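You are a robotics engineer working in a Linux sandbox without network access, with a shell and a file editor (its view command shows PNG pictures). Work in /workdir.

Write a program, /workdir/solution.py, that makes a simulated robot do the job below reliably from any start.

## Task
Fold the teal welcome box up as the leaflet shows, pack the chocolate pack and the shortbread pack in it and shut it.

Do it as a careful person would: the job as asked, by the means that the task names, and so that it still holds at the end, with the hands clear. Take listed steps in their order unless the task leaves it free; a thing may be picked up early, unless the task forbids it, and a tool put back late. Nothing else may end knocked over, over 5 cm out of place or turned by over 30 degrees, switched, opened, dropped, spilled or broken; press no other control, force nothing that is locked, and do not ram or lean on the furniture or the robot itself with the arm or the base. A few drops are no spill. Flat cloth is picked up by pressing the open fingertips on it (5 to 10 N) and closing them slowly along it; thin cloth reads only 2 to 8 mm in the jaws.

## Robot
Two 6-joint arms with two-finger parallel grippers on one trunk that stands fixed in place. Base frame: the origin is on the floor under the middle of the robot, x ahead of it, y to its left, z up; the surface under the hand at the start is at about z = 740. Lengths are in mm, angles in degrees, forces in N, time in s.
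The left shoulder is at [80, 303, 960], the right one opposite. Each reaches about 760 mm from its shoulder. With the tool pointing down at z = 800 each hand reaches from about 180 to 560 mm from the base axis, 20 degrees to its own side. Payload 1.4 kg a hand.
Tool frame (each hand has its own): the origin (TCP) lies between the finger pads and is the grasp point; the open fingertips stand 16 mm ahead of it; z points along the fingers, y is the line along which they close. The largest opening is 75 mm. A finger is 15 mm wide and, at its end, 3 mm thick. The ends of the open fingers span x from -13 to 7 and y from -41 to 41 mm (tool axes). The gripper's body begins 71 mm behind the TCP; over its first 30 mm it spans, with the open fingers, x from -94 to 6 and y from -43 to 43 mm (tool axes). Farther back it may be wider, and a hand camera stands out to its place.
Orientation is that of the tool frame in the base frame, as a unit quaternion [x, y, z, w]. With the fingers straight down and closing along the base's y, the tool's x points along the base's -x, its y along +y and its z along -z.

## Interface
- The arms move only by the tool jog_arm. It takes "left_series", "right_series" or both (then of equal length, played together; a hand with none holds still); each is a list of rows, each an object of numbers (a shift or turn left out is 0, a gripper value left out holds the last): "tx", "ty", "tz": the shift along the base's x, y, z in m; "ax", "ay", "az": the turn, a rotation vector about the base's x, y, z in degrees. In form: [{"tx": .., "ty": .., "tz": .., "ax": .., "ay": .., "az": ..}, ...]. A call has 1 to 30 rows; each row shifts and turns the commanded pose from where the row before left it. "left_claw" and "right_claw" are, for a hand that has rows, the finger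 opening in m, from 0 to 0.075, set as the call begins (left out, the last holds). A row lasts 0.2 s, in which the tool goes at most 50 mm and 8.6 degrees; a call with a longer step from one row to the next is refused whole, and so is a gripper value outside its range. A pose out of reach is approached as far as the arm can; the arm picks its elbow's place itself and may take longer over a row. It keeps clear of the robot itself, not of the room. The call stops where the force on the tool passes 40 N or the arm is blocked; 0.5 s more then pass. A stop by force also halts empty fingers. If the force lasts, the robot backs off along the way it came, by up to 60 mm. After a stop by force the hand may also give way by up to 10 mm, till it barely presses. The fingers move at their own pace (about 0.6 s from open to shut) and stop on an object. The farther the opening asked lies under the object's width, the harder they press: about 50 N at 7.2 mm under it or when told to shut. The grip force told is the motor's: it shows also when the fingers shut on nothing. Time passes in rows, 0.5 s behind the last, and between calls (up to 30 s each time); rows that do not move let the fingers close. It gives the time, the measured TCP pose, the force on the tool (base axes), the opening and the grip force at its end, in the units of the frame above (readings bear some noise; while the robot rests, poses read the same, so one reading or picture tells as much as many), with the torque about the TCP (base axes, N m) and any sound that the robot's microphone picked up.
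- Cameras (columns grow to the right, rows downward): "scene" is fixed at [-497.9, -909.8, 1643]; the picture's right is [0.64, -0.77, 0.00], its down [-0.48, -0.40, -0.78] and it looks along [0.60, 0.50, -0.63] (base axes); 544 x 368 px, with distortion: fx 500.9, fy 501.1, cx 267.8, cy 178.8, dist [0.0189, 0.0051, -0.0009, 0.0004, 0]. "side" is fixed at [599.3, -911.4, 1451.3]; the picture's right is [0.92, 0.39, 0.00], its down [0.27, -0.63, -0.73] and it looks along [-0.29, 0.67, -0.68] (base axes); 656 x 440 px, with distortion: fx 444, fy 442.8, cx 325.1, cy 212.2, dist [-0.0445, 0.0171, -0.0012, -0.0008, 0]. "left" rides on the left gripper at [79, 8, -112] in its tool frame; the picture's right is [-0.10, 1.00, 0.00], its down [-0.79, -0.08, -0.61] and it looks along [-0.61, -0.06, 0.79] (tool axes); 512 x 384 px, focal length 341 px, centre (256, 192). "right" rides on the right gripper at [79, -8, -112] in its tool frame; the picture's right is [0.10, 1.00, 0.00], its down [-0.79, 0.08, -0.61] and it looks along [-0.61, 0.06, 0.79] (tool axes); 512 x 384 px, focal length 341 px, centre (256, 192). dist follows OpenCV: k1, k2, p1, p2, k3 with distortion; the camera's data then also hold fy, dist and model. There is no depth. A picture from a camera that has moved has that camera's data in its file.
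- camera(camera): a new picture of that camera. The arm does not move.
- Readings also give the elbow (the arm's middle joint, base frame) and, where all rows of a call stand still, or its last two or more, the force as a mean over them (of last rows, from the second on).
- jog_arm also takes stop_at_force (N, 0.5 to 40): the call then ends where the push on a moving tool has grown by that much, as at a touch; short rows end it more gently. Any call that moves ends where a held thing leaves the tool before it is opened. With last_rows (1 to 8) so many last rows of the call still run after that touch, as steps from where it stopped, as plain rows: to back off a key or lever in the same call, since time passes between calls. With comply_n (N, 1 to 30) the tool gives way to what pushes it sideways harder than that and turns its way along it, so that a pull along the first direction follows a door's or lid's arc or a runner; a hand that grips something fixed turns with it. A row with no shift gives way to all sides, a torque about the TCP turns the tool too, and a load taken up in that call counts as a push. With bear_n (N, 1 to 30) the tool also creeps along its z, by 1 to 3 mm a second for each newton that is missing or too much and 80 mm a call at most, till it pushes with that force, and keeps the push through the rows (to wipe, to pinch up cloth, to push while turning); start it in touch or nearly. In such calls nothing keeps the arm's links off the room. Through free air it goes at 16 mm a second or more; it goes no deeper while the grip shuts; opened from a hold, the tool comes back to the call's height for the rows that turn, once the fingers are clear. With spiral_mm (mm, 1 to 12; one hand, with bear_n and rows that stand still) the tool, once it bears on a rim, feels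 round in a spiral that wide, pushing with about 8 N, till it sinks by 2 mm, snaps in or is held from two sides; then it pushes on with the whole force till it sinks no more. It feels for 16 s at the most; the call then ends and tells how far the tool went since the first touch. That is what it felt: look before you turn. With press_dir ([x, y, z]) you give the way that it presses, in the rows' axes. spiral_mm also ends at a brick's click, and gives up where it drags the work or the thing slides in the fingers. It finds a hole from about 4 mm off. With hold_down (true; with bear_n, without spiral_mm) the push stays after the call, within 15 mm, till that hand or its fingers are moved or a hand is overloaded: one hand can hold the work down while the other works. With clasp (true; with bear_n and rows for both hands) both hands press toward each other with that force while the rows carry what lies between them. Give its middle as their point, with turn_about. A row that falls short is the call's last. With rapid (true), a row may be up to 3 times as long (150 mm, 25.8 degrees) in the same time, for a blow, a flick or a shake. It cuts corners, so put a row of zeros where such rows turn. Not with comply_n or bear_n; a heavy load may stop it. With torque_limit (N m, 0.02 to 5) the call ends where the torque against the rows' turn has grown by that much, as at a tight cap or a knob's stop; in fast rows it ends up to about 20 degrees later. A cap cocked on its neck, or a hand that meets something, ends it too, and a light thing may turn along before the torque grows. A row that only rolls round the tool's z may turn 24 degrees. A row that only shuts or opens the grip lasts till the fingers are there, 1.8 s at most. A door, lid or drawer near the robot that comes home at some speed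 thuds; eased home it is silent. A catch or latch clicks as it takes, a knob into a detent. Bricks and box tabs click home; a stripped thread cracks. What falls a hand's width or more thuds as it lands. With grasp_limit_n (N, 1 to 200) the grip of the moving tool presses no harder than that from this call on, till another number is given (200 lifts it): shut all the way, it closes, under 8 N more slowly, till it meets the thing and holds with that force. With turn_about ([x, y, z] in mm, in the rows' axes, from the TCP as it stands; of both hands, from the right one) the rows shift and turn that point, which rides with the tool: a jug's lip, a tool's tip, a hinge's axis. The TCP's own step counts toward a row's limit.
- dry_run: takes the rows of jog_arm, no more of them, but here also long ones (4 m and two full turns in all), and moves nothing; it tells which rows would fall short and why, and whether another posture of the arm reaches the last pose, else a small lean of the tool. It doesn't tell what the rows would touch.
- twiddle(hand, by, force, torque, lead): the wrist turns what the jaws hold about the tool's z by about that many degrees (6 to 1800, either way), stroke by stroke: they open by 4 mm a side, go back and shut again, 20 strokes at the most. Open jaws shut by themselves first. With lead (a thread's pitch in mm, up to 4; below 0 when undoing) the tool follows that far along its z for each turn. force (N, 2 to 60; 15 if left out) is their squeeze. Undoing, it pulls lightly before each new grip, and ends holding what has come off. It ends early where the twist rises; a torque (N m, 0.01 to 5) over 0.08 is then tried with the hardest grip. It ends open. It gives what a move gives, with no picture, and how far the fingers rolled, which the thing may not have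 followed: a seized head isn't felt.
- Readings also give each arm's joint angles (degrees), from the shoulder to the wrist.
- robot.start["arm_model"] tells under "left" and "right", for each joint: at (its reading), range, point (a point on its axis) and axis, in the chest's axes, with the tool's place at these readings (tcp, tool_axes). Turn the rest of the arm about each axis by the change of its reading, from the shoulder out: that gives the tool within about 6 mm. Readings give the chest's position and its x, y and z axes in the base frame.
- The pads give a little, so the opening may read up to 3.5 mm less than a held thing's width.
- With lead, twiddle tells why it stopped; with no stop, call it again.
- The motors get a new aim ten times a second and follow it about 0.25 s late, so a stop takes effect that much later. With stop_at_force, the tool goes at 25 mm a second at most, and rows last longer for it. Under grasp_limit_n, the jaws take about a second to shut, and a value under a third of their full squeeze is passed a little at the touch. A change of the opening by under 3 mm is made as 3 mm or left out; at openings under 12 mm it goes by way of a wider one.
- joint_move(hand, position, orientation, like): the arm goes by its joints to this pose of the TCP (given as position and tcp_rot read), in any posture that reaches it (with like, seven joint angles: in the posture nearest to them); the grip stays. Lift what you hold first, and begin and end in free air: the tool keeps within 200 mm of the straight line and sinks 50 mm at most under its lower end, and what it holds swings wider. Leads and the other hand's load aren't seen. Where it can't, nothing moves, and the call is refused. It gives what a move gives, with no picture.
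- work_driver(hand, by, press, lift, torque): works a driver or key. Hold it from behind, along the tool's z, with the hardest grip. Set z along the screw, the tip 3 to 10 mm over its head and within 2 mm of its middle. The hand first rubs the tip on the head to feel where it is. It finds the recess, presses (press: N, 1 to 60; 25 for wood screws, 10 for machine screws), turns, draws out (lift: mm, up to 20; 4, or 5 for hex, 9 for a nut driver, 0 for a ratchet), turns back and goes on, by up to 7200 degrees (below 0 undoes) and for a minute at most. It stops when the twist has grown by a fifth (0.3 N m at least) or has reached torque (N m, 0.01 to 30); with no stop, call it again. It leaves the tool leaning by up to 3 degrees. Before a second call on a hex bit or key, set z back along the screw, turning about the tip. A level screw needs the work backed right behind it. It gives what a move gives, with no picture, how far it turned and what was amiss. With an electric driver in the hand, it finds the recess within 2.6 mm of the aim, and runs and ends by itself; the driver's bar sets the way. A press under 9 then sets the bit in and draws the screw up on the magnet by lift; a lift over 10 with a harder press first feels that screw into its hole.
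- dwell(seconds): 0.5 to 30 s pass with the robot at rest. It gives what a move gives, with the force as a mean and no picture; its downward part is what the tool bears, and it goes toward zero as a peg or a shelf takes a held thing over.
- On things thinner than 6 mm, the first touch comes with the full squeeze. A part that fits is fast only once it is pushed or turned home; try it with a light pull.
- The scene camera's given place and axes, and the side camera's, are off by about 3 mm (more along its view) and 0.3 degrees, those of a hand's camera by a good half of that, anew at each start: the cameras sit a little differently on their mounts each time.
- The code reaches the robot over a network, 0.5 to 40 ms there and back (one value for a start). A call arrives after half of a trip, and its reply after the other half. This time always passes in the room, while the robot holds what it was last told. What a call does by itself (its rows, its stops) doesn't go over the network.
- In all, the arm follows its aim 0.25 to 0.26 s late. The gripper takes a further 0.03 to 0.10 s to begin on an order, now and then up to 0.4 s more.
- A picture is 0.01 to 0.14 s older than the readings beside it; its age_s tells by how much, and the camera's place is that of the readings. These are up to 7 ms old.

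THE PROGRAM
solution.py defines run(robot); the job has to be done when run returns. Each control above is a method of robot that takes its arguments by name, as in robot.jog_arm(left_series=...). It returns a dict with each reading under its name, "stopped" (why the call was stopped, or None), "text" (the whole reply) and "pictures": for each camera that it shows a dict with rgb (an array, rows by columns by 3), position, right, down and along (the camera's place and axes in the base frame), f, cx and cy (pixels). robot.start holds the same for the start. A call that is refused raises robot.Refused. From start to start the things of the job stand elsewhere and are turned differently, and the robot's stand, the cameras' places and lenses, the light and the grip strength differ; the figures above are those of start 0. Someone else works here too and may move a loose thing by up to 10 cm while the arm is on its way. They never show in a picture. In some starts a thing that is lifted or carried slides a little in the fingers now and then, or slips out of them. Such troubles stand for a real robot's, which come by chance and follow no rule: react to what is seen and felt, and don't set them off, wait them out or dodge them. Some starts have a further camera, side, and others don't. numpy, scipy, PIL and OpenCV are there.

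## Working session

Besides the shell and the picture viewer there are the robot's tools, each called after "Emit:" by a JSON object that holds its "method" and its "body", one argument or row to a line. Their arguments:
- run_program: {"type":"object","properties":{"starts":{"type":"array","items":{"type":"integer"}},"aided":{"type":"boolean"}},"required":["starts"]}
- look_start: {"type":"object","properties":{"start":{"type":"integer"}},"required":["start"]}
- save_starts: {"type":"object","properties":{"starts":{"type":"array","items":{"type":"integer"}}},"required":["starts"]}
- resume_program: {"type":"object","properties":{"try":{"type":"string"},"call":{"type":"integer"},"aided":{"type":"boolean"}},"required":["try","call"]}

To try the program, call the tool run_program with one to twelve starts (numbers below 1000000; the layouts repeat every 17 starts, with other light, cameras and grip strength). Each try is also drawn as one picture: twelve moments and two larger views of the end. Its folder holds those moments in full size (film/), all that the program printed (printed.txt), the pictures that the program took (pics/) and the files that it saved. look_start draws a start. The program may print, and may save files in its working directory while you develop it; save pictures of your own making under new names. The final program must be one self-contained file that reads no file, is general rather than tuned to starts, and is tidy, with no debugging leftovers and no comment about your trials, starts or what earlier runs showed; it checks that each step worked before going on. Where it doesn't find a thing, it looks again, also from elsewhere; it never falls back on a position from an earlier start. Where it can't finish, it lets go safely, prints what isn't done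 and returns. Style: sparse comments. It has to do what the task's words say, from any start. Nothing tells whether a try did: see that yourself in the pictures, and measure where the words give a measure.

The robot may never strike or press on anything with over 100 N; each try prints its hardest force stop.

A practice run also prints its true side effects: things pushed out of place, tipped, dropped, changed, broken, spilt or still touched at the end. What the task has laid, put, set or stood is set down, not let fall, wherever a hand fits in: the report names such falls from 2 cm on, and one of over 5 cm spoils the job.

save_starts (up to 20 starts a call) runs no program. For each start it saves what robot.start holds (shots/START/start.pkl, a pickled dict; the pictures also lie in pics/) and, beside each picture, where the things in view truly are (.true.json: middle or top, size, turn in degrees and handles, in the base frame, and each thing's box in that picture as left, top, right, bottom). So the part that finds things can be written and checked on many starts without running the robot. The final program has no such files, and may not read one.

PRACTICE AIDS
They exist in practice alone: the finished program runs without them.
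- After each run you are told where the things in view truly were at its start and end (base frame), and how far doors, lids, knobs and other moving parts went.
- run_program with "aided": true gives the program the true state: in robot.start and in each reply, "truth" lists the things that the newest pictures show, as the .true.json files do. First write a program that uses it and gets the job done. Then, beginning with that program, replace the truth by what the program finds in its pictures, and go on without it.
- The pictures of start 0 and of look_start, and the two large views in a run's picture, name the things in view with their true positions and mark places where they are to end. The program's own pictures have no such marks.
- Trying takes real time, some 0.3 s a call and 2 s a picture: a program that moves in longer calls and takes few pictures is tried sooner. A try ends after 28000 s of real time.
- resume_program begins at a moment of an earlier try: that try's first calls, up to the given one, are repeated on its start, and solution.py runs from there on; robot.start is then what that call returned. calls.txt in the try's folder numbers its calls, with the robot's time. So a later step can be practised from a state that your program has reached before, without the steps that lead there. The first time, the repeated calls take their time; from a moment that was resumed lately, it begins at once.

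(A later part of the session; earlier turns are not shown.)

```bash
cd /workdir/dev; ls -la; wc -l *.py; cat build.sh; cat L
```

```text
total 292
drwxr-xr-x 2 agent agent  4096 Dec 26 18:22 .
drwxr-xr-x 7 agent agent  4096 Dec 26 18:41 ..
-rwxr-xr-x 1 agent agent   166 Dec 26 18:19 L
-rw-r--r-- 1 agent agent   978 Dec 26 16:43 a1.py
-rw-r--r-- 1 agent agent   837 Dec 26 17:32 a10.py
-rw-r--r-- 1 agent agent   861 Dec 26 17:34 a11.py
-rw-r--r-- 1 agent agent   918 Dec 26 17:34 a12.py
-rw-r--r-- 1 agent agent  1487 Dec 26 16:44 a2.py
-rw-r--r-- 1 agent agent  1912 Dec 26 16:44 a3.py
-rw-r--r-- 1 agent agent  2390 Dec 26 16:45 a4.py
-rw-r--r-- 1 agent agent  1948 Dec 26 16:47 a5.py
-rw-r--r-- 1 agent agent   720 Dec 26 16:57 a6.py
-rw-r--r-- 1 agent agent  1127 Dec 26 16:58 a7.py
-rw-r--r-- 1 agent agent   496 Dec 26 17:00 a8.py
-rw-r--r-- 1 agent agent   476 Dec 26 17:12 a9.py
-rw-r--r-- 1 agent agent 12826 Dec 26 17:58 arm.py
-rw-r--r-- 1 agent agent  4611 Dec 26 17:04 box.py
-rw-r--r-- 1 agent agent  4249 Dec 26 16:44 box0.py
-rwxr-xr-x 1 agent agent   257 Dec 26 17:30 build.sh
-rw-r--r-- 1 agent agent  2127 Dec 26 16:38 e1.py
-rw-r--r-- 1 agent agent  2119 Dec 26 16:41 e2.py
-rw-r--r-- 1 agent agent  1010 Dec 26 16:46 e3.py
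-rw-r--r-- 1 agent agent  1442 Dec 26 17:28 f1.py
-rw-r--r-- 1 agent agent 18319 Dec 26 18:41 folds.py
-rw-r--r-- 1 agent agent  2525 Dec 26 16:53 geo.py
-rw-r--r-- 1 agent agent  4611 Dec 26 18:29 harness.py
-rw-r--r-- 1 agent agent  7877 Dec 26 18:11 job.py
-rw-r--r-- 1 agent agent  1132 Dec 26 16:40 k0.py
-rw-r--r-- 1 agent agent  2740 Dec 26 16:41 kin.py
-rw-r--r-- 1 agent agent  1241 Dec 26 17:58 mock.py
-rw-r--r-- 1 agent agent   620 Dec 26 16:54 o1.py
-rw-r--r-- 1 agent agent   645 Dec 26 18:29 o2.py
-rw-r--r-- 1 agent agent   945 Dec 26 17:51 off.py
-rw-r--r-- 1 agent agent  8155 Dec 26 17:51 old_folds.py
-rw-r--r-- 1 agent agent 10099 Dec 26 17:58 old_folds2.py
-rw-r--r-- 1 agent agent 17629 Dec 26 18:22 old_folds3.py
-rw-r--r-- 1 agent agent  5410 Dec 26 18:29 plan.py
-rw-r--r-- 1 agent agent  2699 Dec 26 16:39 rect.py
-rw-r--r-- 1 agent agent 14338 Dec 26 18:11 see.py
-rw-r--r-- 1 agent agent  1725 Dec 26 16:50 t1.py
-rw-r--r-- 1 agent agent  1020 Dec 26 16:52 t2.py
-rw-r--r-- 1 agent agent  1704 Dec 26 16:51 x0.py
-rw-r--r-- 1 agent agent  2427 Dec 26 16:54 x1.py
-rw-r--r-- 1 agent agent  1185 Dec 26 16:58 x2.py
-rw-r--r-- 1 agent agent  2534 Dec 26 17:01 x3.py
-rw-r--r-- 1 agent agent  2657 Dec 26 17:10 x4.py
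-rw-r--r-- 1 agent agent  1240 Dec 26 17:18 x5.py
-rw-r--r-- 1 agent agent  1259 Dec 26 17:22 x6.py
-rw-r--r-- 1 agent agent   527 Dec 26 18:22 x7.py
-rw-r--r-- 1 agent agent  1694 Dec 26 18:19 x8.py
-rw-r--r-- 1 agent agent  1582 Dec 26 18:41 xb.py
    23 a1.py
    13 a10.py
    16 a11.py
    16 a12.py
    24 a2.py
    28 a3.py
    26 a4.py
    24 a5.py
    17 a6.py
    25 a7.py
    12 a8.py
    10 a9.py
   273 arm.py
    97 box.py
    68 box0.py
    44 e1.py
    47 e2.py
    22 e3.py
    25 f1.py
   374 folds.py
    43 geo.py
    67 harness.py
   164 job.py
    24 k0.py
    92 kin.py
    24 mock.py
    14 o1.py
    12 o2.py
    16 off.py
   171 old_folds.py
   208 old_folds2.py
   361 old_folds3.py
   116 plan.py
    49 rect.py
   307 see.py
    28 t1.py
    17 t2.py
    29 x0.py
    39 x1.py
    28 x2.py
    43 x3.py
    47 x4.py
    20 x5.py
    20 x6.py
    13 x7.py
    33 x8.py
    35 xb.py
  3204 total
#!/bin/bash
# usage: build.sh files...
cd /workdir/dev
cat kin.py arm.py box.py see.py plan.py job.py folds.py "$@" | grep -vE '^from (kin|arm|box|see|job|plan|folds) import \*' > ../solution.py
python3 -m py_compile ../solution.py && rm -rf ../__pycache__
#!/bin/bash
cd /workdir/runs; d=$(ls -d [0-9]* | tail -1); echo $d; sed "${3:-s/T [0-9]*,-*[0-9]* y-*[0-9]* /T /}" $d/log.txt | cut -c1-${1:-150} | tail -n ${2:-200}
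```

```bash
cd /workdir/dev; cat kin.py arm.py
```

```text
import numpy as np
import cv2
from scipy.spatial.transform import Rotation as Rot

TABLE = 740.0
SIGN = {'left': 1.0, 'right': -1.0}
Q_LO = np.radians([-148, -88, -88, -88, -88, -118])
Q_HI = np.radians([148, 118, 85, 88, 88, 118])
TOOL0 = np.array([[0, 0, 1], [0, 1, 0], [-1, 0, 0.0]])
DOWN = np.diag([-1.0, 1, -1])


def rx(a):
    c, s = np.cos(a), np.sin(a)
    return np.array([[1, 0, 0], [0, c, -s], [0, s, c]])


def ry(a):
    c, s = np.cos(a), np.sin(a)
    return np.array([[c, 0, s], [0, 1, 0], [-s, 0, c]])


def rz(a):
    c, s = np.cos(a), np.sin(a)
    return np.array([[c, -s, 0], [s, c, 0], [0, 0, 1]])


def rot(v):
    return cv2.Rodrigues(np.asarray(v, float))[0]


def rotvec(R):
    return Rot.from_matrix(R).as_rotvec()


def unit(v):
    v = np.asarray(v, float)
    return v / np.linalg.norm(v)


def chain(hand, q):
    """Joint origins, joint axes and the tool pose for six joint angles."""
    p0 = np.array([60.0, 300 * SIGN[hand], 960])
    R0 = rz(q[0])
    p1 = p0 + 20 * R0[:, 0]
    R1 = R0 @ ry(q[1])
    p2 = p1 + 264 * R1[:, 2]
    R2 = R1 @ ry(q[2])
    p3 = p2 + R2 @ [245, 0, 60]
    R3 = R2 @ ry(q[3])
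    p4 = p3 + 74 * R3[:, 0]
    R4 = R3 @ rz(q[4])
    R5 = R4 @ rx(q[5])
    axes = np.array([R0[:, 2], R0[:, 1], R0[:, 1], R0[:, 1], R3[:, 2], R4[:, 0]])
    return np.array([p0, p1, p2, p3, p4, p4]), axes, p4 + R5 @ [166.3, 0, -44], R5 @ TOOL0


def fk(hand, q):
    return chain(hand, q)[2:]


def ik(hand, p, R):
    """Joint angles for a tool pose, and the least distance to a joint limit in radians."""
    w = p - 44 * R[:, 0] - 166.3 * R[:, 2] - [60, 300 * SIGN[hand], 960]
    q0 = np.arctan2(w[1], w[0])
    B = rz(q0).T
    w, M = B @ w, B @ R @ TOOL0.T
    q4 = np.arcsin(np.clip(M[1, 0], -1, 1))
    pitch = np.arctan2(-M[2, 0], M[0, 0])
    if pitch < -np.pi / 2:
        pitch += 2 * np.pi
    N = (ry(pitch) @ rz(q4)).T @ M
    q5 = np.arctan2(N[2, 1], N[1, 1])
    x, z = w[0] - 20 - 74 * np.cos(pitch), w[2] + 74 * np.sin(pitch)
    a, b, d = 264.0, np.hypot(245, 60), np.hypot(x, z)
    bend = np.arccos(np.clip((d * d - a * a - b * b) / (2 * a * b), -1, 1))
    q1 = np.arctan2(x, z) - np.arctan2(b * np.sin(bend), a + b * np.cos(bend))
    q2 = bend - np.arctan2(245, 60)
    q = np.array([q0, q1, q2, pitch - q1 - q2, q4, q5])
    margin = min((q - Q_LO).min(), (Q_HI - q).min(), (a + b - 4 - d) / 100)
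    return q, margin


def read_pose(reply, hand):
    return (np.array(reply[hand + '_position'], float),
            Rot.from_quat(reply[hand + '_tcp_rot']).as_matrix())


def read_joints(reply, hand):
    j = np.radians(reply[hand + '_joint angles'])
    s = SIGN[hand]
    return np.array([-s * j[0], j[1], j[3] - np.pi / 2, j[4], s * (j[5] - np.pi / 2), -s * j[6]])
from kin import *
from functools import lru_cache

# ---------------------------------------------------------------- arms

RAD = np.pi / 180
UP = np.array([0, 0, 1.0])
# Calibration: joint zeros, base shift, base tilt, sag, backlash, link lengths, camera shift and turn.
CAL_MEAN = np.r_[np.zeros(11), np.array([0.05, 0, 0.5, 0.5]) * RAD, np.full(6, -0.1 * RAD), np.zeros(10)]
CAL_SD = np.r_[np.array([2, 1.5, 1.5, 3.5, 3.5, 3.5]) * RAD, 10, 10, 10, 0.5 * RAD, 0.5 * RAD,
               np.array([0.12, 0.12, 0.6, 0.6]) * RAD, np.full(6, 0.08 * RAD), 1.5, 1.5, 1.5, 1.5,
               1.2, 1.2, 1.2, np.full(3, 0.2 * RAD)]
STIFF = np.array([80, 80, 80, 10, 10, 10.0])
# How far each joint trails its command: by friction, by friction under load, at rest, and by sag under load.
TRAIL_MEAN = np.array([[0.45, 1.55, 0.9, 1.15, 1.2, 0.8], [0, 0.3, 0, 0, 0, 0], [0, -0.2, 0.3, -0.15, 0, 0], [0] * 6]).T * RAD
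TRAIL_SD = np.array([[0.15, 0.3, 0.25, 0.3, 0.3, 0.25], [0.01, 0.2, 0.05, 0.1, 0.05, 0.05],
                     [0.05, 0.5, 0.6, 0.3, 0.1, 0.1], [0.01, 0.3, 0.2, 0.3, 0.15, 0.15]]).T * RAD
LOAD_MID, LOAD_SPAN = np.array([0, 7.5, 4.6, 0.3, 0, 0]), np.array([1, 4, 1, 0.6, 0.4, 0.4])


JITTER = np.array([0.08, 0.1, 0.2, 0.12, 0.1, 0.1]) * RAD
JOINT_SETS = [np.array([k >> j & 1 for j in range(6)], bool) for k in range(1, 64)]


def gravity(hand, q):
    return joint_loads(hand, tuple(q))


@lru_cache(8)
def joint_loads(hand, q):
    o, axes, _, R = chain(hand, q)
    centres = np.array([(o[1] + o[2]) / 2, (o[2] + o[3]) / 2, (o[3] + o[4]) / 2,
                        o[4] + 20 * R[:, 2], o[4] + 75 * R[:, 2]])
    weight = np.array([14.4, 9.6, 4.6, 3.9, 6.9]) / 1000
    lever = [weight[max(j - 1, 0):] @ (centres[max(j - 1, 0):] - o[j]) for j in range(6)]
    return np.array([a[1] * m[0] - a[0] * m[1] for a, m in zip(axes, lever)])


def jacobian(hand, q, point=(0, 0, 0)):
    o, axes, p, R = chain(hand, q)
    return np.vstack([np.cross(axes, p + R @ point - o).T, axes.T])


def real_fk(hand, q, cal, way=0.0):
    """The true tool pose at the motor readings q, the joints having last moved in the sense of way."""
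    load = gravity(hand, q)
    q = q + cal[:6] + cal[15:21] * way
    q[1:5] += cal[11:15] * load[1:5]
    R = rx(cal[9]) @ ry(cal[10]) @ rz(q[0])
    p = np.array([60, 300 * SIGN[hand], 960]) + cal[6:9] + 20 * R[:, 0]
    R = R @ ry(q[1])
    p = p + (264 + cal[21]) * R[:, 2]
    R = R @ ry(q[2])
    p = p + R @ [245 + cal[22], 0, 60]
    R = R @ ry(q[3])
    p = p + (74 + cal[23]) * R[:, 0]
    R = R @ rz(q[4]) @ rx(q[5])
    return p + R @ [166.3 + cal[24], 0, -44], R @ TOOL0


def finger_points(width, side):
    """Convex pieces of one finger, in the tool frame."""
    levels = [(16, -5, 3), (0, -20, 6.5), (-40, -57, 20), (-58, -94, 27), (-72, -94, 27)]
    rings = [[(x, side * (width / 2 + y), z) for x in (6.5, x0) for y in (0, thick)] for z, x0, thick in levels]
    return [np.array(a + b, float) for a, b in zip(rings, rings[1:])]


def cuboid(lo, hi):
    return np.array([(x, y, z) for x in (lo[0], hi[0]) for y in (lo[1], hi[1]) for z in (lo[2], hi[2])], float)


def hand_pieces(width):
    half = max(45, width / 2 + 27)
    return finger_points(width, 1) + finger_points(width, -1) + [
        cuboid((-94, -half, -101), (7, half, -60)), cuboid((-80, -32, -200), (-13, 32, -101)),
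        cuboid((-15, -14, -131), (75, 14, -117)), cuboid((72, -24, -142), (106, 24, -106))]


class Arm:
    def __init__(self, hand, start):
        self.hand = hand
        self.cal = CAL_MEAN.copy()
        self.trail, self.trail_var = TRAIL_MEAN.copy(), np.array([np.diag(sd ** 2) for sd in TRAIL_SD])
        self.cmd = read_pose(start, hand)
        self.synced = True
        self.read(start)
        self.aim, self.push = self.q.copy(), np.zeros(6)
        p, R = self.cmd
        cam = start['pictures'][hand]
        self.mount = (R.T @ (cam['position'] - p), R.T @ camera_axes(cam))

    def read(self, reply):
        self.q = ik(self.hand, *read_pose(reply, self.hand))[0]
        self.width, self.grip = reply[self.hand + '_width'], reply[self.hand + '_grip_force']
        self.force = np.array(reply[self.hand + '_wrist_force'])
        self.behind = ik(self.hand, *self.cmd)[0] - self.q
        lag, sag = self.band(self.q)
        self.way = np.clip((self.behind - sag) / (0.3 * lag), -1, 1)

    def band(self, q):
        """Half the width and the middle of the band of commands that leave each joint standing at q."""
        load = (gravity(self.hand, q) - LOAD_MID) / LOAD_SPAN
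        return self.trail[:, 0] + self.trail[:, 1] * load, self.trail[:, 2] + self.trail[:, 3] * load

    def learn(self, moved):
        """Refine the bands after a free move that ended with these joint steps."""
        load = (gravity(self.hand, self.q) - LOAD_MID) / LOAD_SPAN
        for j in np.flatnonzero(np.abs(moved) > 0.7 * RAD):
            h = np.array([self.push[j], self.push[j] * load[j], 1, load[j]])
            gain = self.trail_var[j] @ h / (h @ self.trail_var[j] @ h + (0.25 * RAD) ** 2)
            self.trail[j] += gain * np.clip(self.behind[j] - h @ self.trail[j], -RAD, RAD)
            self.trail_var[j] += np.diag([1, 0, 4, 0]) * (0.02 * RAD) ** 2 - np.outer(gain, h @ self.trail_var[j])

    def pose(self):
        return real_fk(self.hand, self.q, self.cal, self.way)

    def camera(self, cal):
        p, R = real_fk(self.hand, self.q, cal, self.way)
        return p + R @ (self.mount[0] + cal[25:28]), R @ rot(cal[28:31]) @ self.mount[1]

    def solve(self, p, R):
        """Motor angles that bring the true tool to this pose, and their margin."""
        pn, Rn = np.array(p, float), R
        for _ in range(4):
            q = ik(self.hand, pn, Rn)[0]
            pt, Rt = real_fk(self.hand, q, self.cal)
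            pn, Rn = pn + p - pt, R @ Rt.T @ Rn
        return ik(self.hand, pn, Rn)

    def strain(self, q, force, point=(0, 0, 16)):
        """How far the joints' commands must lead for a push, kept short of what counts as a blocked arm."""
        lead = jacobian(self.hand, q, point)[:3].T @ force / 1000 / STIFF
        return lead * min(1, 88 / (np.linalg.norm(jacobian(self.hand, q)[:3] @ lead) + 1e-9))

    def command(self, q, force=None, point=(0, 0, 16)):
        """The command that leads the joints to q against their friction, with a push of the tool's point on top."""
        self.push = np.clip(self.push + (q - self.aim) / (0.08 * RAD), -1, 1)
        self.aim = q
        strain = np.zeros(6)
        if force is not None:
            strain = self.strain(q, force, point)
            if force[2] < -2:
                self.push[1] = 1
        lag, sag = self.band(q)
        return np.clip(q + strain + lag * self.push + sag, Q_LO + 0.02, Q_HI - 0.02)

    def row(self, q):
        p, R = fk(self.hand, q)
        step = np.r_[(p - self.cmd[0]) / 1000, np.degrees(rotvec(R @ self.cmd[1].T))]
        self.cmd = (p, R)
        return step


def camera_axes(cam):
    return Rot.from_matrix(np.c_[cam['right'], cam['down'], cam['along']]).as_matrix()


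def between(a, b, t):
    return a[0] + (np.asarray(b[0], float) - a[0]) * t, rot(rotvec(b[1] @ a[1].T) * t) @ a[1]


def line(a, b, step=25.0, turn=5.0):
    """Poses from a (left out) to b, at most step mm and turn degrees apart."""
    n = max(np.linalg.norm(np.subtract(b[0], a[0])) / step, np.linalg.norm(rotvec(b[1] @ a[1].T)) / RAD / turn, 1)
    n = int(np.ceil(n))
    return [between(a, b, (k + 1) / n) for k in range(n)]


class Rig:
    """Both arms, moved by true tool poses."""

    def __init__(self, robot):
        self.robot = robot
        self.arms = {h: Arm(h, robot.start) for h in SIGN}
        self.heard = ''

    def take(self, reply):
        for arm in self.arms.values():
            if arm.hand + '_position' in reply:
                arm.read(reply)
        self.heard += ' '.join(s for s in reply['text'].split('\n') if 'sound' in s or 'heard' in s)
        return reply

    def sync(self, arm):
        p, R = fk(arm.hand, arm.q)
        arm.cmd, arm.synced = (p, R), True
        arm.aim, arm.push = arm.q.copy(), np.zeros(6)
        self.take(self.robot.joint_move(hand=arm.hand, position=p.tolist(),
                                        orientation=Rot.from_matrix(R).as_quat().tolist()))

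    def play(self, commands, claws=None, rest=1, **options):
        """Send joint commands, a list for each hand; those of two hands are played together."""
        n = max(len(c) for c in commands.values())
        steps = {h: [] for h in commands}
        for k in range(n):
            new = {h: self.arms[h].row(c[min(k, len(c) - 1)]) for h, c in commands.items()}
            parts = int(np.ceil(max(max(np.linalg.norm(s[:3]) / 0.048, np.linalg.norm(s[3:]) / 8.4, 1e-9)
                                    for s in new.values())))
            for h, s in new.items():
                steps[h] += [s / parts] * parts
        for h in steps:
            steps[h] += [np.zeros(6)] * rest
        for k in range(0, len(next(iter(steps.values()))), 30):
            args = {h + '_series': [dict(zip(('tx', 'ty', 'tz', 'ax', 'ay', 'az'), map(float, s))) for s in rows[k:k + 30]]
                    for h, rows in steps.items()}
            args.update({h + '_claw': w / 1000 for h, w in (claws or {}).items()})
            reply = self.take(self.robot.jog_arm(**args, **options))
            if reply['stopped'] or 'out of reach' in reply['text']:
                for h in commands:
                    self.arms[h].synced = False
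                return False
        return True

    def follow(self, paths, claws=None, force=None, rest=1, point=(0, 0, 16), **options):
        """Lead the hands through true poses, one each row."""
        commands = {}
        for h, path in paths.items():
            arm = self.arms[h]
            if not arm.synced:
                self.sync(arm)
            commands[h] = [arm.command(arm.solve(*pose[:2])[0], pose[2] if len(pose) > 2 else (force or {}).get(h), point)
                           for pose in path]
        return self.play(commands, claws, rest, **options)

    def target(self, hand):
        arm = self.arms[hand]
        return real_fk(hand, arm.aim if arm.synced else arm.q, arm.cal)

    def go(self, hand, p, R, step=25.0, turn=5.0, claw=None, force=None, rest=1, **options):
        return self.follow({hand: line(self.target(hand), (p, R), step, turn)}, None if claw is None else {hand: claw},
                           {hand: force}, rest, **options)

    def grip(self, hand, width, rows=3, **options):
        return self.play({hand: [ik(hand, *self.arms[hand].cmd)[0]]}, {hand: width}, rows - 1, **options)

    def land(self, hand, p, R, point, rise=12.0, within=1.8, care=np.diag([1.0, 1, 0])):
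        """Set a point of the hand down, and again with a correction while the readings put it beside its place."""
        shift = np.zeros(3)
        for k in range(5):
            self.go(hand, p + shift + rise * UP, R, 12, rest=0)
            self.go(hand, p + shift - 3 * UP, R, 5)
            at, axes = self.arms[hand].pose()
            error = care @ (p + R @ point - at - axes @ point)
            if np.linalg.norm(error) < within + 0.3 * k:
                break
            shift += 0.85 * error
        return error

    def settle(self, hand, p, R, within=1.0, tries=5, point=(0, 0, 16), lever=25):
        """Bring a point of a free hand to its place by the readings, with the joints that answer best."""
        arm = self.arms[hand]
        goal = p + R @ point
        for k in range(tries + 1):
            at, axes = arm.pose()
            error = np.r_[goal - at - axes @ point, lever * rotvec(R @ axes.T)]
            if np.linalg.norm(error) < within or k == tries:
                return np.linalg.norm(error)
            J = jacobian(hand, arm.q, point) * np.repeat([1, lever], 3)[:, None]
            lag, sag = arm.band(arm.q)
            taut = (arm.behind - sag) / lag
            reach = np.linalg.norm(J[:3], axis=0)
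            best = (np.inf, None)
            for use in JOINT_SETS:
                step = np.zeros(6)
                step[use] = np.linalg.solve(J[:, use].T @ J[:, use] + 100 * np.eye(use.sum()), J[:, use].T @ error)
                doubt = JITTER * reach * np.where(taut * np.sign(step) > 0.6, 1, 1.6) * use
                cost = ((J @ step - error) ** 2).sum() + (doubt ** 2).sum()
                best = min(best, (cost, step), key=lambda b: b[0])
            step, now = best[1], arm.q + arm.behind
            fresh = arm.q + step + sag + 0.9 * lag * np.sign(step)
            nudge = np.where(taut * np.sign(step) > 0.8, now + step, fresh)
            arm.aim, arm.push = arm.q + step, np.where(step != 0, np.sign(step), np.clip(taut, -1, 1))
            self.play({hand: [np.where(step != 0, nudge, now)]})
```

```bash
cd /workdir/dev; cat box.py see.py
```

```text
from arm import *

# ---------------------------------------------------------------- the box

HALF = 1.5
FLOOR = TABLE + HALF


def mirrored(points):
    return [(-x, y) for x, y in points][::-1]


def make_panels():
    """Name: parent, a point of the crease, the crease's axis, outline on the flat blank (x right, y to the lid)."""
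    def both(half):
        return half + mirrored(half)
    panels = {
        'base': (None, None, None, both([(91.5, -81.5), (91.5, 81.5)])),
        'front': ('base', (0, -81.5), (-1, 0), both([(92, -130.7), (92, -81.5)])),
        'top': ('front', (0, -130.7), (-1, 0), both([(88.5, -137.4), (88.5, -130.7)])),
        'inner': ('top', (0, -137.4), (-1, 0),
                  both([(34, -185.5), (35, -188.6), (66, -188.6), (67, -185.5), (86, -185.5), (88.5, -137.4)])),
        'back': ('base', (0, 81.5), (1, 0), both([(91, 81.5), (91, 130.6)])),
        'lid': ('back', (0, 130.6), (1, 0), both([(87.2, 130.6), (87.2, 283.7)])),
        'flap': ('lid', (0, 283.7), (1, 0), both([(82.3, 283.7), (71, 324.5)]))}
    halves = {
        'side': ('base', (91.5, 0), (0, -1), [(91.5, -78.3), (140.7, -78.3), (140.7, 78.3), (91.5, 78.3)]),
        'front ear': ('side', (0, -78.3), (-1, 0), [(95, -139), (129, -139), (138.7, -118.2), (138.7, -78.3), (95, -78.3)]),
        'back ear': ('side', (0, 78.3), (1, 0), [(95, 78.3), (138.7, 78.3), (138.7, 114), (129, 135), (95, 135)]),
        'wing': ('lid', (87.2, 0), (0, -1),
                 [(87.2, 137.3), (99.6, 141), (110.2, 152), (120.4, 168), (128, 182), (128, 262), (87.2, 277.3)])}
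    for sign, mark in ((1, '+'), (-1, '-')):
        for name, (parent, at, axis, outline) in halves.items():
            panels[name + mark] = (parent + mark if parent == 'side' else parent, (sign * at[0], at[1]),
                                   (axis[0], sign * axis[1]), outline if sign > 0 else mirrored(outline))
    return panels


PANELS = make_panels()
NAMES = list(PANELS)
CREASES = NAMES[1:]
OUTLINES = [np.array([(x, y, 0.0) for x, y in PANELS[n][3]]) for n in NAMES]
MOVED_BY = np.zeros((len(NAMES), len(CREASES)), bool)
for _k, _name in enumerate(CREASES):
    MOVED_BY[_k + 1] = MOVED_BY[NAMES.index(PANELS[_name][0])]
    MOVED_BY[_k + 1, _k] = True


def panel_frames(place, angles):
    """Rotation and shift of each panel from the flat blank to the room; place is x, y and yaw."""
    Rs, ts = [rz(place[2])], [np.array([place[0], place[1], FLOOR])]
    for name, angle in zip(CREASES, angles):
        parent, at, axis, _ = PANELS[name]
        k, at = NAMES.index(parent), np.array([*at, 0.0])
        turn = rot(np.array([*axis, 0.0]) * angle)
        Rs.append(Rs[k] @ turn)
        ts.append(ts[k] + Rs[k] @ (at - turn @ at))
    return np.array(Rs), np.array(ts)


def edge_samples(step=5.0):
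    """Points on the panels' edges: panel, point, outward normal, and the crease that the edge lies on or -1."""
    out = []
    for k, outline in enumerate(OUTLINES):
        for a, b in zip(outline, np.roll(outline, -1, 0)):
            length = np.linalg.norm(b - a)
            along = (b - a) / length
            normal = np.array([along[1], -along[0], 0])
            crease = -1
            for c, name in enumerate(CREASES):
                parent, at, axis, _ = PANELS[name]
                on_line = all(abs((e[0] - at[0]) * axis[1] - (e[1] - at[1]) * axis[0]) < 0.01 for e in (a, b))
                if on_line and NAMES[k] in (name, parent):
                    crease = c
            if length > 11:
                out += [(k, a + along * t, normal, crease) for t in np.linspace(3, length - 3, int(length / step))]
    return [np.array(column) for column in zip(*out)]


EDGE_PANEL, EDGE_POINT, EDGE_NORMAL, EDGE_CREASE = edge_samples()
BLANK = np.full((560, 320), -1, np.int16)
for _k, _outline in enumerate(OUTLINES):
    cv2.fillPoly(BLANK, [np.int32(np.round((_outline[:, :2] + [160, 210]) * 16))], _k, shift=4)


def first_hit(origin, rays, Rs, ts, skip=None):
    """Along rays from one point: the multiple of the ray at which it first meets a panel, and that panel."""
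    best, which = np.full(len(rays), np.inf), np.full(len(rays), -1)
    for k in range(len(NAMES)):
        o, d = (origin - ts[k]) @ Rs[k], rays @ Rs[k]
        s = -o[2] / np.where(np.abs(d[:, 2]) < 1e-9, 1e-9, d[:, 2])
        cell = np.clip(np.round(o[:2] + s[:, None] * d[:, :2] + [160, 210]), 0, [319, 559]).astype(int)
        hit = (s > 0) & (s < best) & (BLANK[cell[:, 1], cell[:, 0]] == k)
        if skip is not None:
            hit &= skip != k
        best[hit], which[hit] = s[hit], k
    return best, which
from box import *

# ---------------------------------------------------------------- pictures


class View:
    """A picture with its camera."""

    def __init__(self, picture, C=None, R=None):
        self.C = np.array(picture['position'], float) if C is None else C
        self.R = camera_axes(picture) if R is None else R
        self.focal = np.array([picture['f'], picture.get('fy', picture['f'])])
        self.centre = np.array([picture['cx'], picture['cy']])
        self.dist = np.array(picture.get('dist', np.zeros(5)), float)
        self.rgb = cv2.GaussianBlur(picture['rgb'].astype(np.float32), (0, 0), 0.7)
        self.size = np.array(self.rgb.shape[1::-1])
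        red, green = self.rgb[..., 0], self.rgb[..., 1]
        self.teal = (green - red) / (green + red + 6)
        self.hidden = np.zeros(red.shape, np.uint8)

    def project(self, points):
        d = (points - self.C) @ self.R
        depth = d[..., 2]
        xy = d[..., :2] / np.maximum(depth, 1.0)[..., None]
        if self.dist.any():
            k1, k2, p1, p2, _ = self.dist
            x, y = xy[..., 0], xy[..., 1]
            r = np.minimum(x * x + y * y, 1.5)
            k = 1 + k1 * r + k2 * r * r
            xy = np.stack([x * k + 2 * p1 * x * y + p2 * (r + 2 * x * x),
                           y * k + p1 * (r + 2 * y * y) + 2 * p2 * x * y], -1)
        return xy * self.focal + self.centre, depth

    def rays(self, uv):
        xy = (np.asarray(uv, float) - self.centre) / self.focal
        if self.dist.any():
            xy = cv2.undistortPoints(xy.reshape(-1, 1, 2), np.eye(3), self.dist).reshape(xy.shape)
        return np.concatenate([xy, np.ones(xy.shape[:-1] + (1,))], -1) @ self.R.T

    def on_plane(self, uv, z):
        rays = self.rays(uv)
        return self.C + rays * (z - self.C[2]) / np.minimum(rays[..., 2:], -1e-3)

    def inside(self, uv, depth, border=3):
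        return (depth > 20) & (uv > border).all(-1) & (uv < self.size - border).all(-1)

    def fill(self, image, points, value=1, offset=0, hull=False):
        """Paint a polygon or a convex body, cut off before the camera."""
        depth = (points - self.C) @ self.R[:, 2] - 15
        n = len(points)
        pairs = [(i, j) for i in range(n) for j in range(n) if i != j] if hull and depth.min() < 0 else \
            [(i, (i + 1) % n) for i in range(n)]
        kept = []
        for i, j in pairs:
            if depth[i] > 0:
                kept.append(points[i])
            if depth[i] * depth[j] < 0:
                kept.append(points[i] + (points[j] - points[i]) * depth[i] / (depth[i] - depth[j]))
        if len(kept) > 2:
            uv = np.int32(np.clip(self.project(np.array(kept))[0] + offset - 0.5, -3e4, 3e4) * 8)
            cv2.fillPoly(image, [cv2.convexHull(uv) if hull else uv], value, shift=3)

    def hide_arms(self, arms, own=None):
        self.hidden[:] = 0
        for hand, arm in arms.items():
            mask = np.zeros_like(self.hidden)
            p, R = arm.pose()
            pieces = hand_pieces(arm.width)
            for piece in pieces[:-3] if hand == own else pieces:
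                self.fill(mask, piece @ R.T + p, hull=True)
            if hand != own:
                joints = chain(hand, arm.q)[0]
                ball = cuboid([-42] * 3, [42] * 3)
                for a, b in zip(joints[:4], joints[1:5]):
                    self.fill(mask, np.vstack([a + ball, b + ball]), hull=True)
            self.hidden |= cv2.dilate(mask, np.ones((9, 9), np.uint8))
        if own is None:
            self.fill(self.hidden, PLATFORM, hull=True)


PLATFORM = cuboid((-130, -420, 850), (125, 420, 900))


def sample(image, uv):
    flat = (uv.reshape(-1, uv.shape[-2], 2) - 0.5).astype(np.float32)
    out = cv2.remap(image, flat[..., 0], flat[..., 1], cv2.INTER_LINEAR, borderMode=cv2.BORDER_REPLICATE)
    return out.reshape(uv.shape[:-1] + image.shape[2:])


def silhouette(view, Rs, ts, pad=0):
    image = np.zeros(tuple(view.size[::-1] + 2 * pad), np.uint8)
    for outline, R, t in zip(OUTLINES, Rs, ts):
        view.fill(image, outline @ R.T + t, offset=pad)
    return image


def teal_level(view):
    strong = view.teal[(view.teal > 0.2) & (view.hidden == 0)]
    return 0.5 * np.median(strong) if len(strong) > 200 else 0.18


def turn_camera_onto_box(view, place, angles, pad=72):
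    """Turn a poorly known camera so that the model covers the teal in its picture."""
    Rs, ts = panel_frames(place, angles)
    votes = np.where(view.hidden > 0, 0, np.where(view.teal > teal_level(view), 1, -1)).astype(np.float32)
    votes = cv2.resize(votes, None, fx=0.25, fy=0.25, interpolation=cv2.INTER_AREA)
    start, best = view.R, (-np.inf, view.R)
    for roll in np.arange(-9, 10, 3) * RAD:
        view.R = start @ rz(roll)
        model = cv2.resize(np.float32(silhouette(view, Rs, ts, pad)), None, fx=0.25, fy=0.25, interpolation=cv2.INTER_AREA)
        score = cv2.matchTemplate(model, votes, cv2.TM_CCORR)
        score -= 0.03 * ((np.indices(score.shape) - pad // 4) ** 2).sum(0)
        _, value, _, at = cv2.minMaxLoc(score)
        if value > best[0]:
            shift = (np.array(at) * 4 - pad) / view.focal
            best = (value, view.R @ ry(shift[0]) @ rx(-shift[1]))
    view.R = best[1]


def visible_edges(view, place, angles):
    """The model's edge points that the camera should see, and how they shift with the unknowns."""
    Rs, ts = panel_frames(place, angles)
    use = (EDGE_CREASE < 0) | (np.abs(angles[EDGE_CREASE]) > 0.5)
    panel, crease = EDGE_PANEL[use], EDGE_CREASE[use]
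    point = np.einsum('nij,nj->ni', Rs[panel], EDGE_POINT[use]) + ts[panel]
    normal, face = np.einsum('nij,nj->ni', Rs[panel], EDGE_NORMAL[use]), Rs[panel][:, :, 2]
    ray = point - view.C
    out = np.cross(ray, np.cross(face, normal))
    out /= np.linalg.norm(out, axis=1)[:, None] + 1e-9
    out *= np.sign((out * normal).sum(1))[:, None]
    lean = (out * face).sum(1)
    point = point + HALF * np.where((crease < 0)[:, None], np.sign(lean)[:, None] * face, out)
    uv, depth = view.project(point)
    keep = view.inside(uv, depth, 5) & (np.abs(lean) < 0.985)
    panel, crease, point, out, uv, depth = (a[keep] for a in (panel, crease, point, out, uv, depth))
    ray = point - view.C
    span = np.linalg.norm(ray, axis=1)
    pixel = (depth / view.focal[0])[:, None]
    clear = first_hit(view.C, ray - out * (HALF + 2 * pixel), Rs, ts, panel)[0] > 1 - 3 / span
    clear &= first_hit(view.C, ray, Rs, ts, panel)[0] > 1 - 6 / span
    behind = np.minimum(first_hit(view.C, ray + out * 1.5 * pixel, Rs, ts)[0],
                        first_hit(view.C, ray + out * 5 * pixel, Rs, ts)[0])
    outer = np.isinf(behind)
    keep = clear & (outer | ((behind - 1) * span > 8))
    panel, point, out, uv, outer = (a[keep] for a in (panel, point, out, uv, outer))
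    slope = np.stack([view.project(point + 0.1 * e)[0] - uv for e in np.eye(3)], -1) * 10
    tangent = np.einsum('nij,nj->ni', slope, np.cross(out, point - view.C))
    n = np.c_[tangent[:, 1], -tangent[:, 0]]
    n /= np.linalg.norm(n, axis=1)[:, None] + 1e-9
    n *= np.sign((np.einsum('nij,nj->ni', slope, out) * n).sum(1))[:, None]
    g = np.einsum('ni,nij->nj', n, slope)
    J = np.zeros((len(uv), 9 + len(CREASES)))
    J[:, :3], J[:, 3:6] = -g, -np.cross(point - view.C, g)
    J[:, 6:8], J[:, 8] = g[:, :2], np.cross(point - ts[0], g)[:, 2]
    for c, name in enumerate(CREASES):
        _, at, axis, _ = PANELS[name]
        arm = point - Rs[c + 1] @ [*at, 0] - ts[c + 1]
        J[:, 9 + c] = MOVED_BY[panel, c] * (np.cross(arm, g) @ (Rs[c + 1] @ [*axis, 0]))
    return uv, n, outer, J, panel


def find_edges(view, uv, n, outer, reach):
    """Offset along n to the picture's edge near each point, and whether there is one."""
    far = int(np.ceil(reach.max())) + 4
    s = np.arange(-far, far + 0.1, 0.5)
    spots = uv[:, None] + n[:, None] * s[:, None]
    red, teal = sample(view.rgb[..., 0], spots), sample(view.teal, spots)
    bad = (sample(view.hidden, spots) > 0) | ~view.inside(spots, 100, 1)
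    s, level = s[6:-6], teal_level(view)
    step = red[:, 7:-5] - red[:, 5:-7]
    valid = (teal[:, :-12] > level) & (teal[:, 12:] < 0.8 * level) & ~bad[:, :-12] & ~bad[:, 12:]
    score = np.where(valid & (np.abs(s) <= reach[:, None]), step / (red[:, 6:-6] + 10), 0)
    score *= 1 - 0.4 * np.minimum(np.abs(s) / reach[:, None], 1)
    k = score.argmax(1)
    weight = np.maximum(step, 0) ** 2 * (np.abs(np.arange(len(s)) - k[:, None]) <= 4)
    return (weight * s).sum(1) / (weight.sum(1) + 1e-9), outer & (score.max(1) > 0.08)


class Belief:
    """Joint Gaussian estimate of both arms' calibration, the fixed cameras, the box's place and its creases."""
    SLOT = {'left': slice(0, 31), 'right': slice(31, 62), 'scene': slice(62, 68), 'side': slice(68, 74)}
    BOX = slice(74, 77 + len(CREASES))

    def __init__(self, arms):
        self.arms = arms
        fixed = np.r_[3, 3, 3, np.full(3, 0.3 * RAD)]
        self.x = np.r_[CAL_MEAN, CAL_MEAN, np.zeros(15 + len(CREASES))]
        self.P = np.diag(np.r_[CAL_SD, CAL_SD, fixed, fixed, 10, 10, 0.05, np.full(len(CREASES), 1e-3)] ** 2)

    @property
    def place(self):
        return self.x[74:77]

    @property
    def angles(self):
        return self.x[77:]

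    def angle(self, name):
        return self.angles[CREASES.index(name)] / RAD

    def doubt(self, name):
        k = 77 + CREASES.index(name)
        return np.sqrt(self.P[k, k]) / RAD

    def loosen(self, mm=0.0, turn=0.0):
        self.P[[74, 75, 76], [74, 75, 76]] += np.array([mm, mm, turn * RAD]) ** 2

    def expect(self, name, degrees, spread):
        k = 77 + CREASES.index(name)
        self.x[k], self.P[k], self.P[:, k] = degrees * RAD, 0, 0
        self.P[k, k] = (spread * RAD) ** 2

    def camera(self, name, picture, values):
        if name in self.arms:
            return self.arms[name].camera(values)
        return picture['position'] + values[:3], rot(values[3:]) @ camera_axes(picture)

    def view(self, name, picture):
        view = View(picture, *self.camera(name, picture, self.x[self.SLOT[name]]))
        view.hide_arms(self.arms, name if name in self.arms else None)
        return view

    def sensitivity(self, name, picture):
        """How the camera's pose, the box's place and the creases follow from the state."""
        slot = self.SLOT[name]
        C0, R0 = self.camera(name, picture, self.x[slot])
        A = np.zeros((9 + len(CREASES), len(self.x)))
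        A[6:, self.BOX] = np.eye(3 + len(CREASES))
        for k in range(slot.start, slot.stop):
            values = self.x[slot].copy()
            values[k - slot.start] += 1e-4
            C, R = self.camera(name, picture, values)
            D = R @ R0.T
            A[:6, k] = np.r_[C - C0, D[2, 1], D[0, 2], D[1, 0]] * 1e4
        return A

    def update(self, name, picture):
        """Fit the model to a picture. Returns the view and the share of the expected edges that was found."""
        view = self.view(name, picture)
        C0, R0, box0 = view.C, view.R, self.x[self.BOX].copy()
        A = self.sensitivity(name, picture)
        S = A @ self.P @ A.T
        vague = np.sqrt(np.trace(S[3:6, 3:6]))
        if name in self.arms:
            S[:6, :6] += np.diag(np.r_[np.full(3, 0.6 + 150 * vague ** 2), np.full(3, 0.12 * RAD + 0.3 * vague ** 2)] ** 2)
        else:
            S[:6, :6] += np.diag(np.r_[np.full(3, 0.2), np.full(3, 0.02 * RAD)] ** 2)
        y = np.zeros(len(S))
        if vague > 1.5 * RAD:
            turn_camera_onto_box(view, box0[:3], box0[3:])
            y[3:6] = rotvec(view.R @ R0.T)
        prior, share, after = np.linalg.inv(S), 0.0, S
        for limit in (22, 16, 11, 7, 5, 3, 2.5):
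            view.C, view.R = C0 + y[:3], rot(y[3:6]) @ R0
            uv, n, outer, J, _ = visible_edges(view, box0[:3] + y[6:9], box0[3:] + y[9:])
            if len(uv) < 10:
                return view, 0.0
            reach = np.clip(3.5 * np.sqrt(((J @ S) * J).sum(1)), 2.5, limit)
            offset, found = find_edges(view, uv, n, outer, reach)
            move = np.zeros(len(y))
            for _ in range(3):
                weight = found / (1 + ((offset - J @ move) / (0.25 * reach)) ** 2) / (0.6 + 0.1 * reach) ** 2
                after = np.linalg.inv(J.T @ (J * weight[:, None]) + prior)
                move = after @ (J.T @ (weight * offset) - prior @ y)
            y += move
            shown = outer & (sample(view.hidden, (uv + 4 * n)[:, None])[:, 0] == 0)
            good = found & (np.abs(offset - J @ move) < 1.2)
            share = good.sum() / max(shown.sum(), 20)
        view.C, view.R = C0 + y[:3], rot(y[3:6]) @ R0
        view.marks = (uv, good, outer, y @ prior @ y)
        if share > 0.5:
            K = self.P @ A.T @ prior
            self.x += K @ y
            self.P -= K @ (S - after) @ K.T
            self.P = (self.P + self.P.T) / 2
            for hand, arm in self.arms.items():
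                arm.cal = self.x[self.SLOT[hand]].copy()
        return view, share


GRID_ORIGIN, GRID_STEP, GRID_SHAPE = np.array([-100.0, -900.0]), 4.0, (300, 420)


def table_grid(z=TABLE):
    cells = np.indices(GRID_SHAPE).transpose(1, 2, 0) * GRID_STEP + GRID_ORIGIN
    return np.concatenate([cells, np.full(GRID_SHAPE + (1,), z)], -1)


def find_blank(views):
    """Place of the flat blank from pictures of the table, and the share of it that shows teal."""
    votes = np.zeros(GRID_SHAPE, np.float32)
    for view in views:
        uv, depth = view.project(table_grid())
        seen = view.inside(uv, depth) & (sample(view.hidden, uv) == 0)
        votes += seen * np.where(sample(view.teal, uv) > teal_level(view), 1, -1)
    votes = np.pad(np.clip(votes, -1, 1), 90)
    best = (-np.inf, None, 1)
    for yaw in np.arange(0, 360, 3) * RAD:
        model = np.zeros((181, 181), np.float32)
        for outline in OUTLINES:
            cv2.fillPoly(model, [np.int32(((outline @ rz(yaw).T)[:, 1::-1] / GRID_STEP + 90) * 8)], 1, shift=3)
        area = model.sum()
        model -= 0.5 * (cv2.dilate(model, np.ones((9, 9), np.uint8)) - model)
        _, value, _, at = cv2.minMaxLoc(cv2.matchTemplate(votes, model, cv2.TM_CCORR))
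        if value > best[0]:
            best = (value, np.r_[GRID_ORIGIN + GRID_STEP * np.array(at[::-1]), yaw], area)
    return best[1], best[0] / best[2]
```

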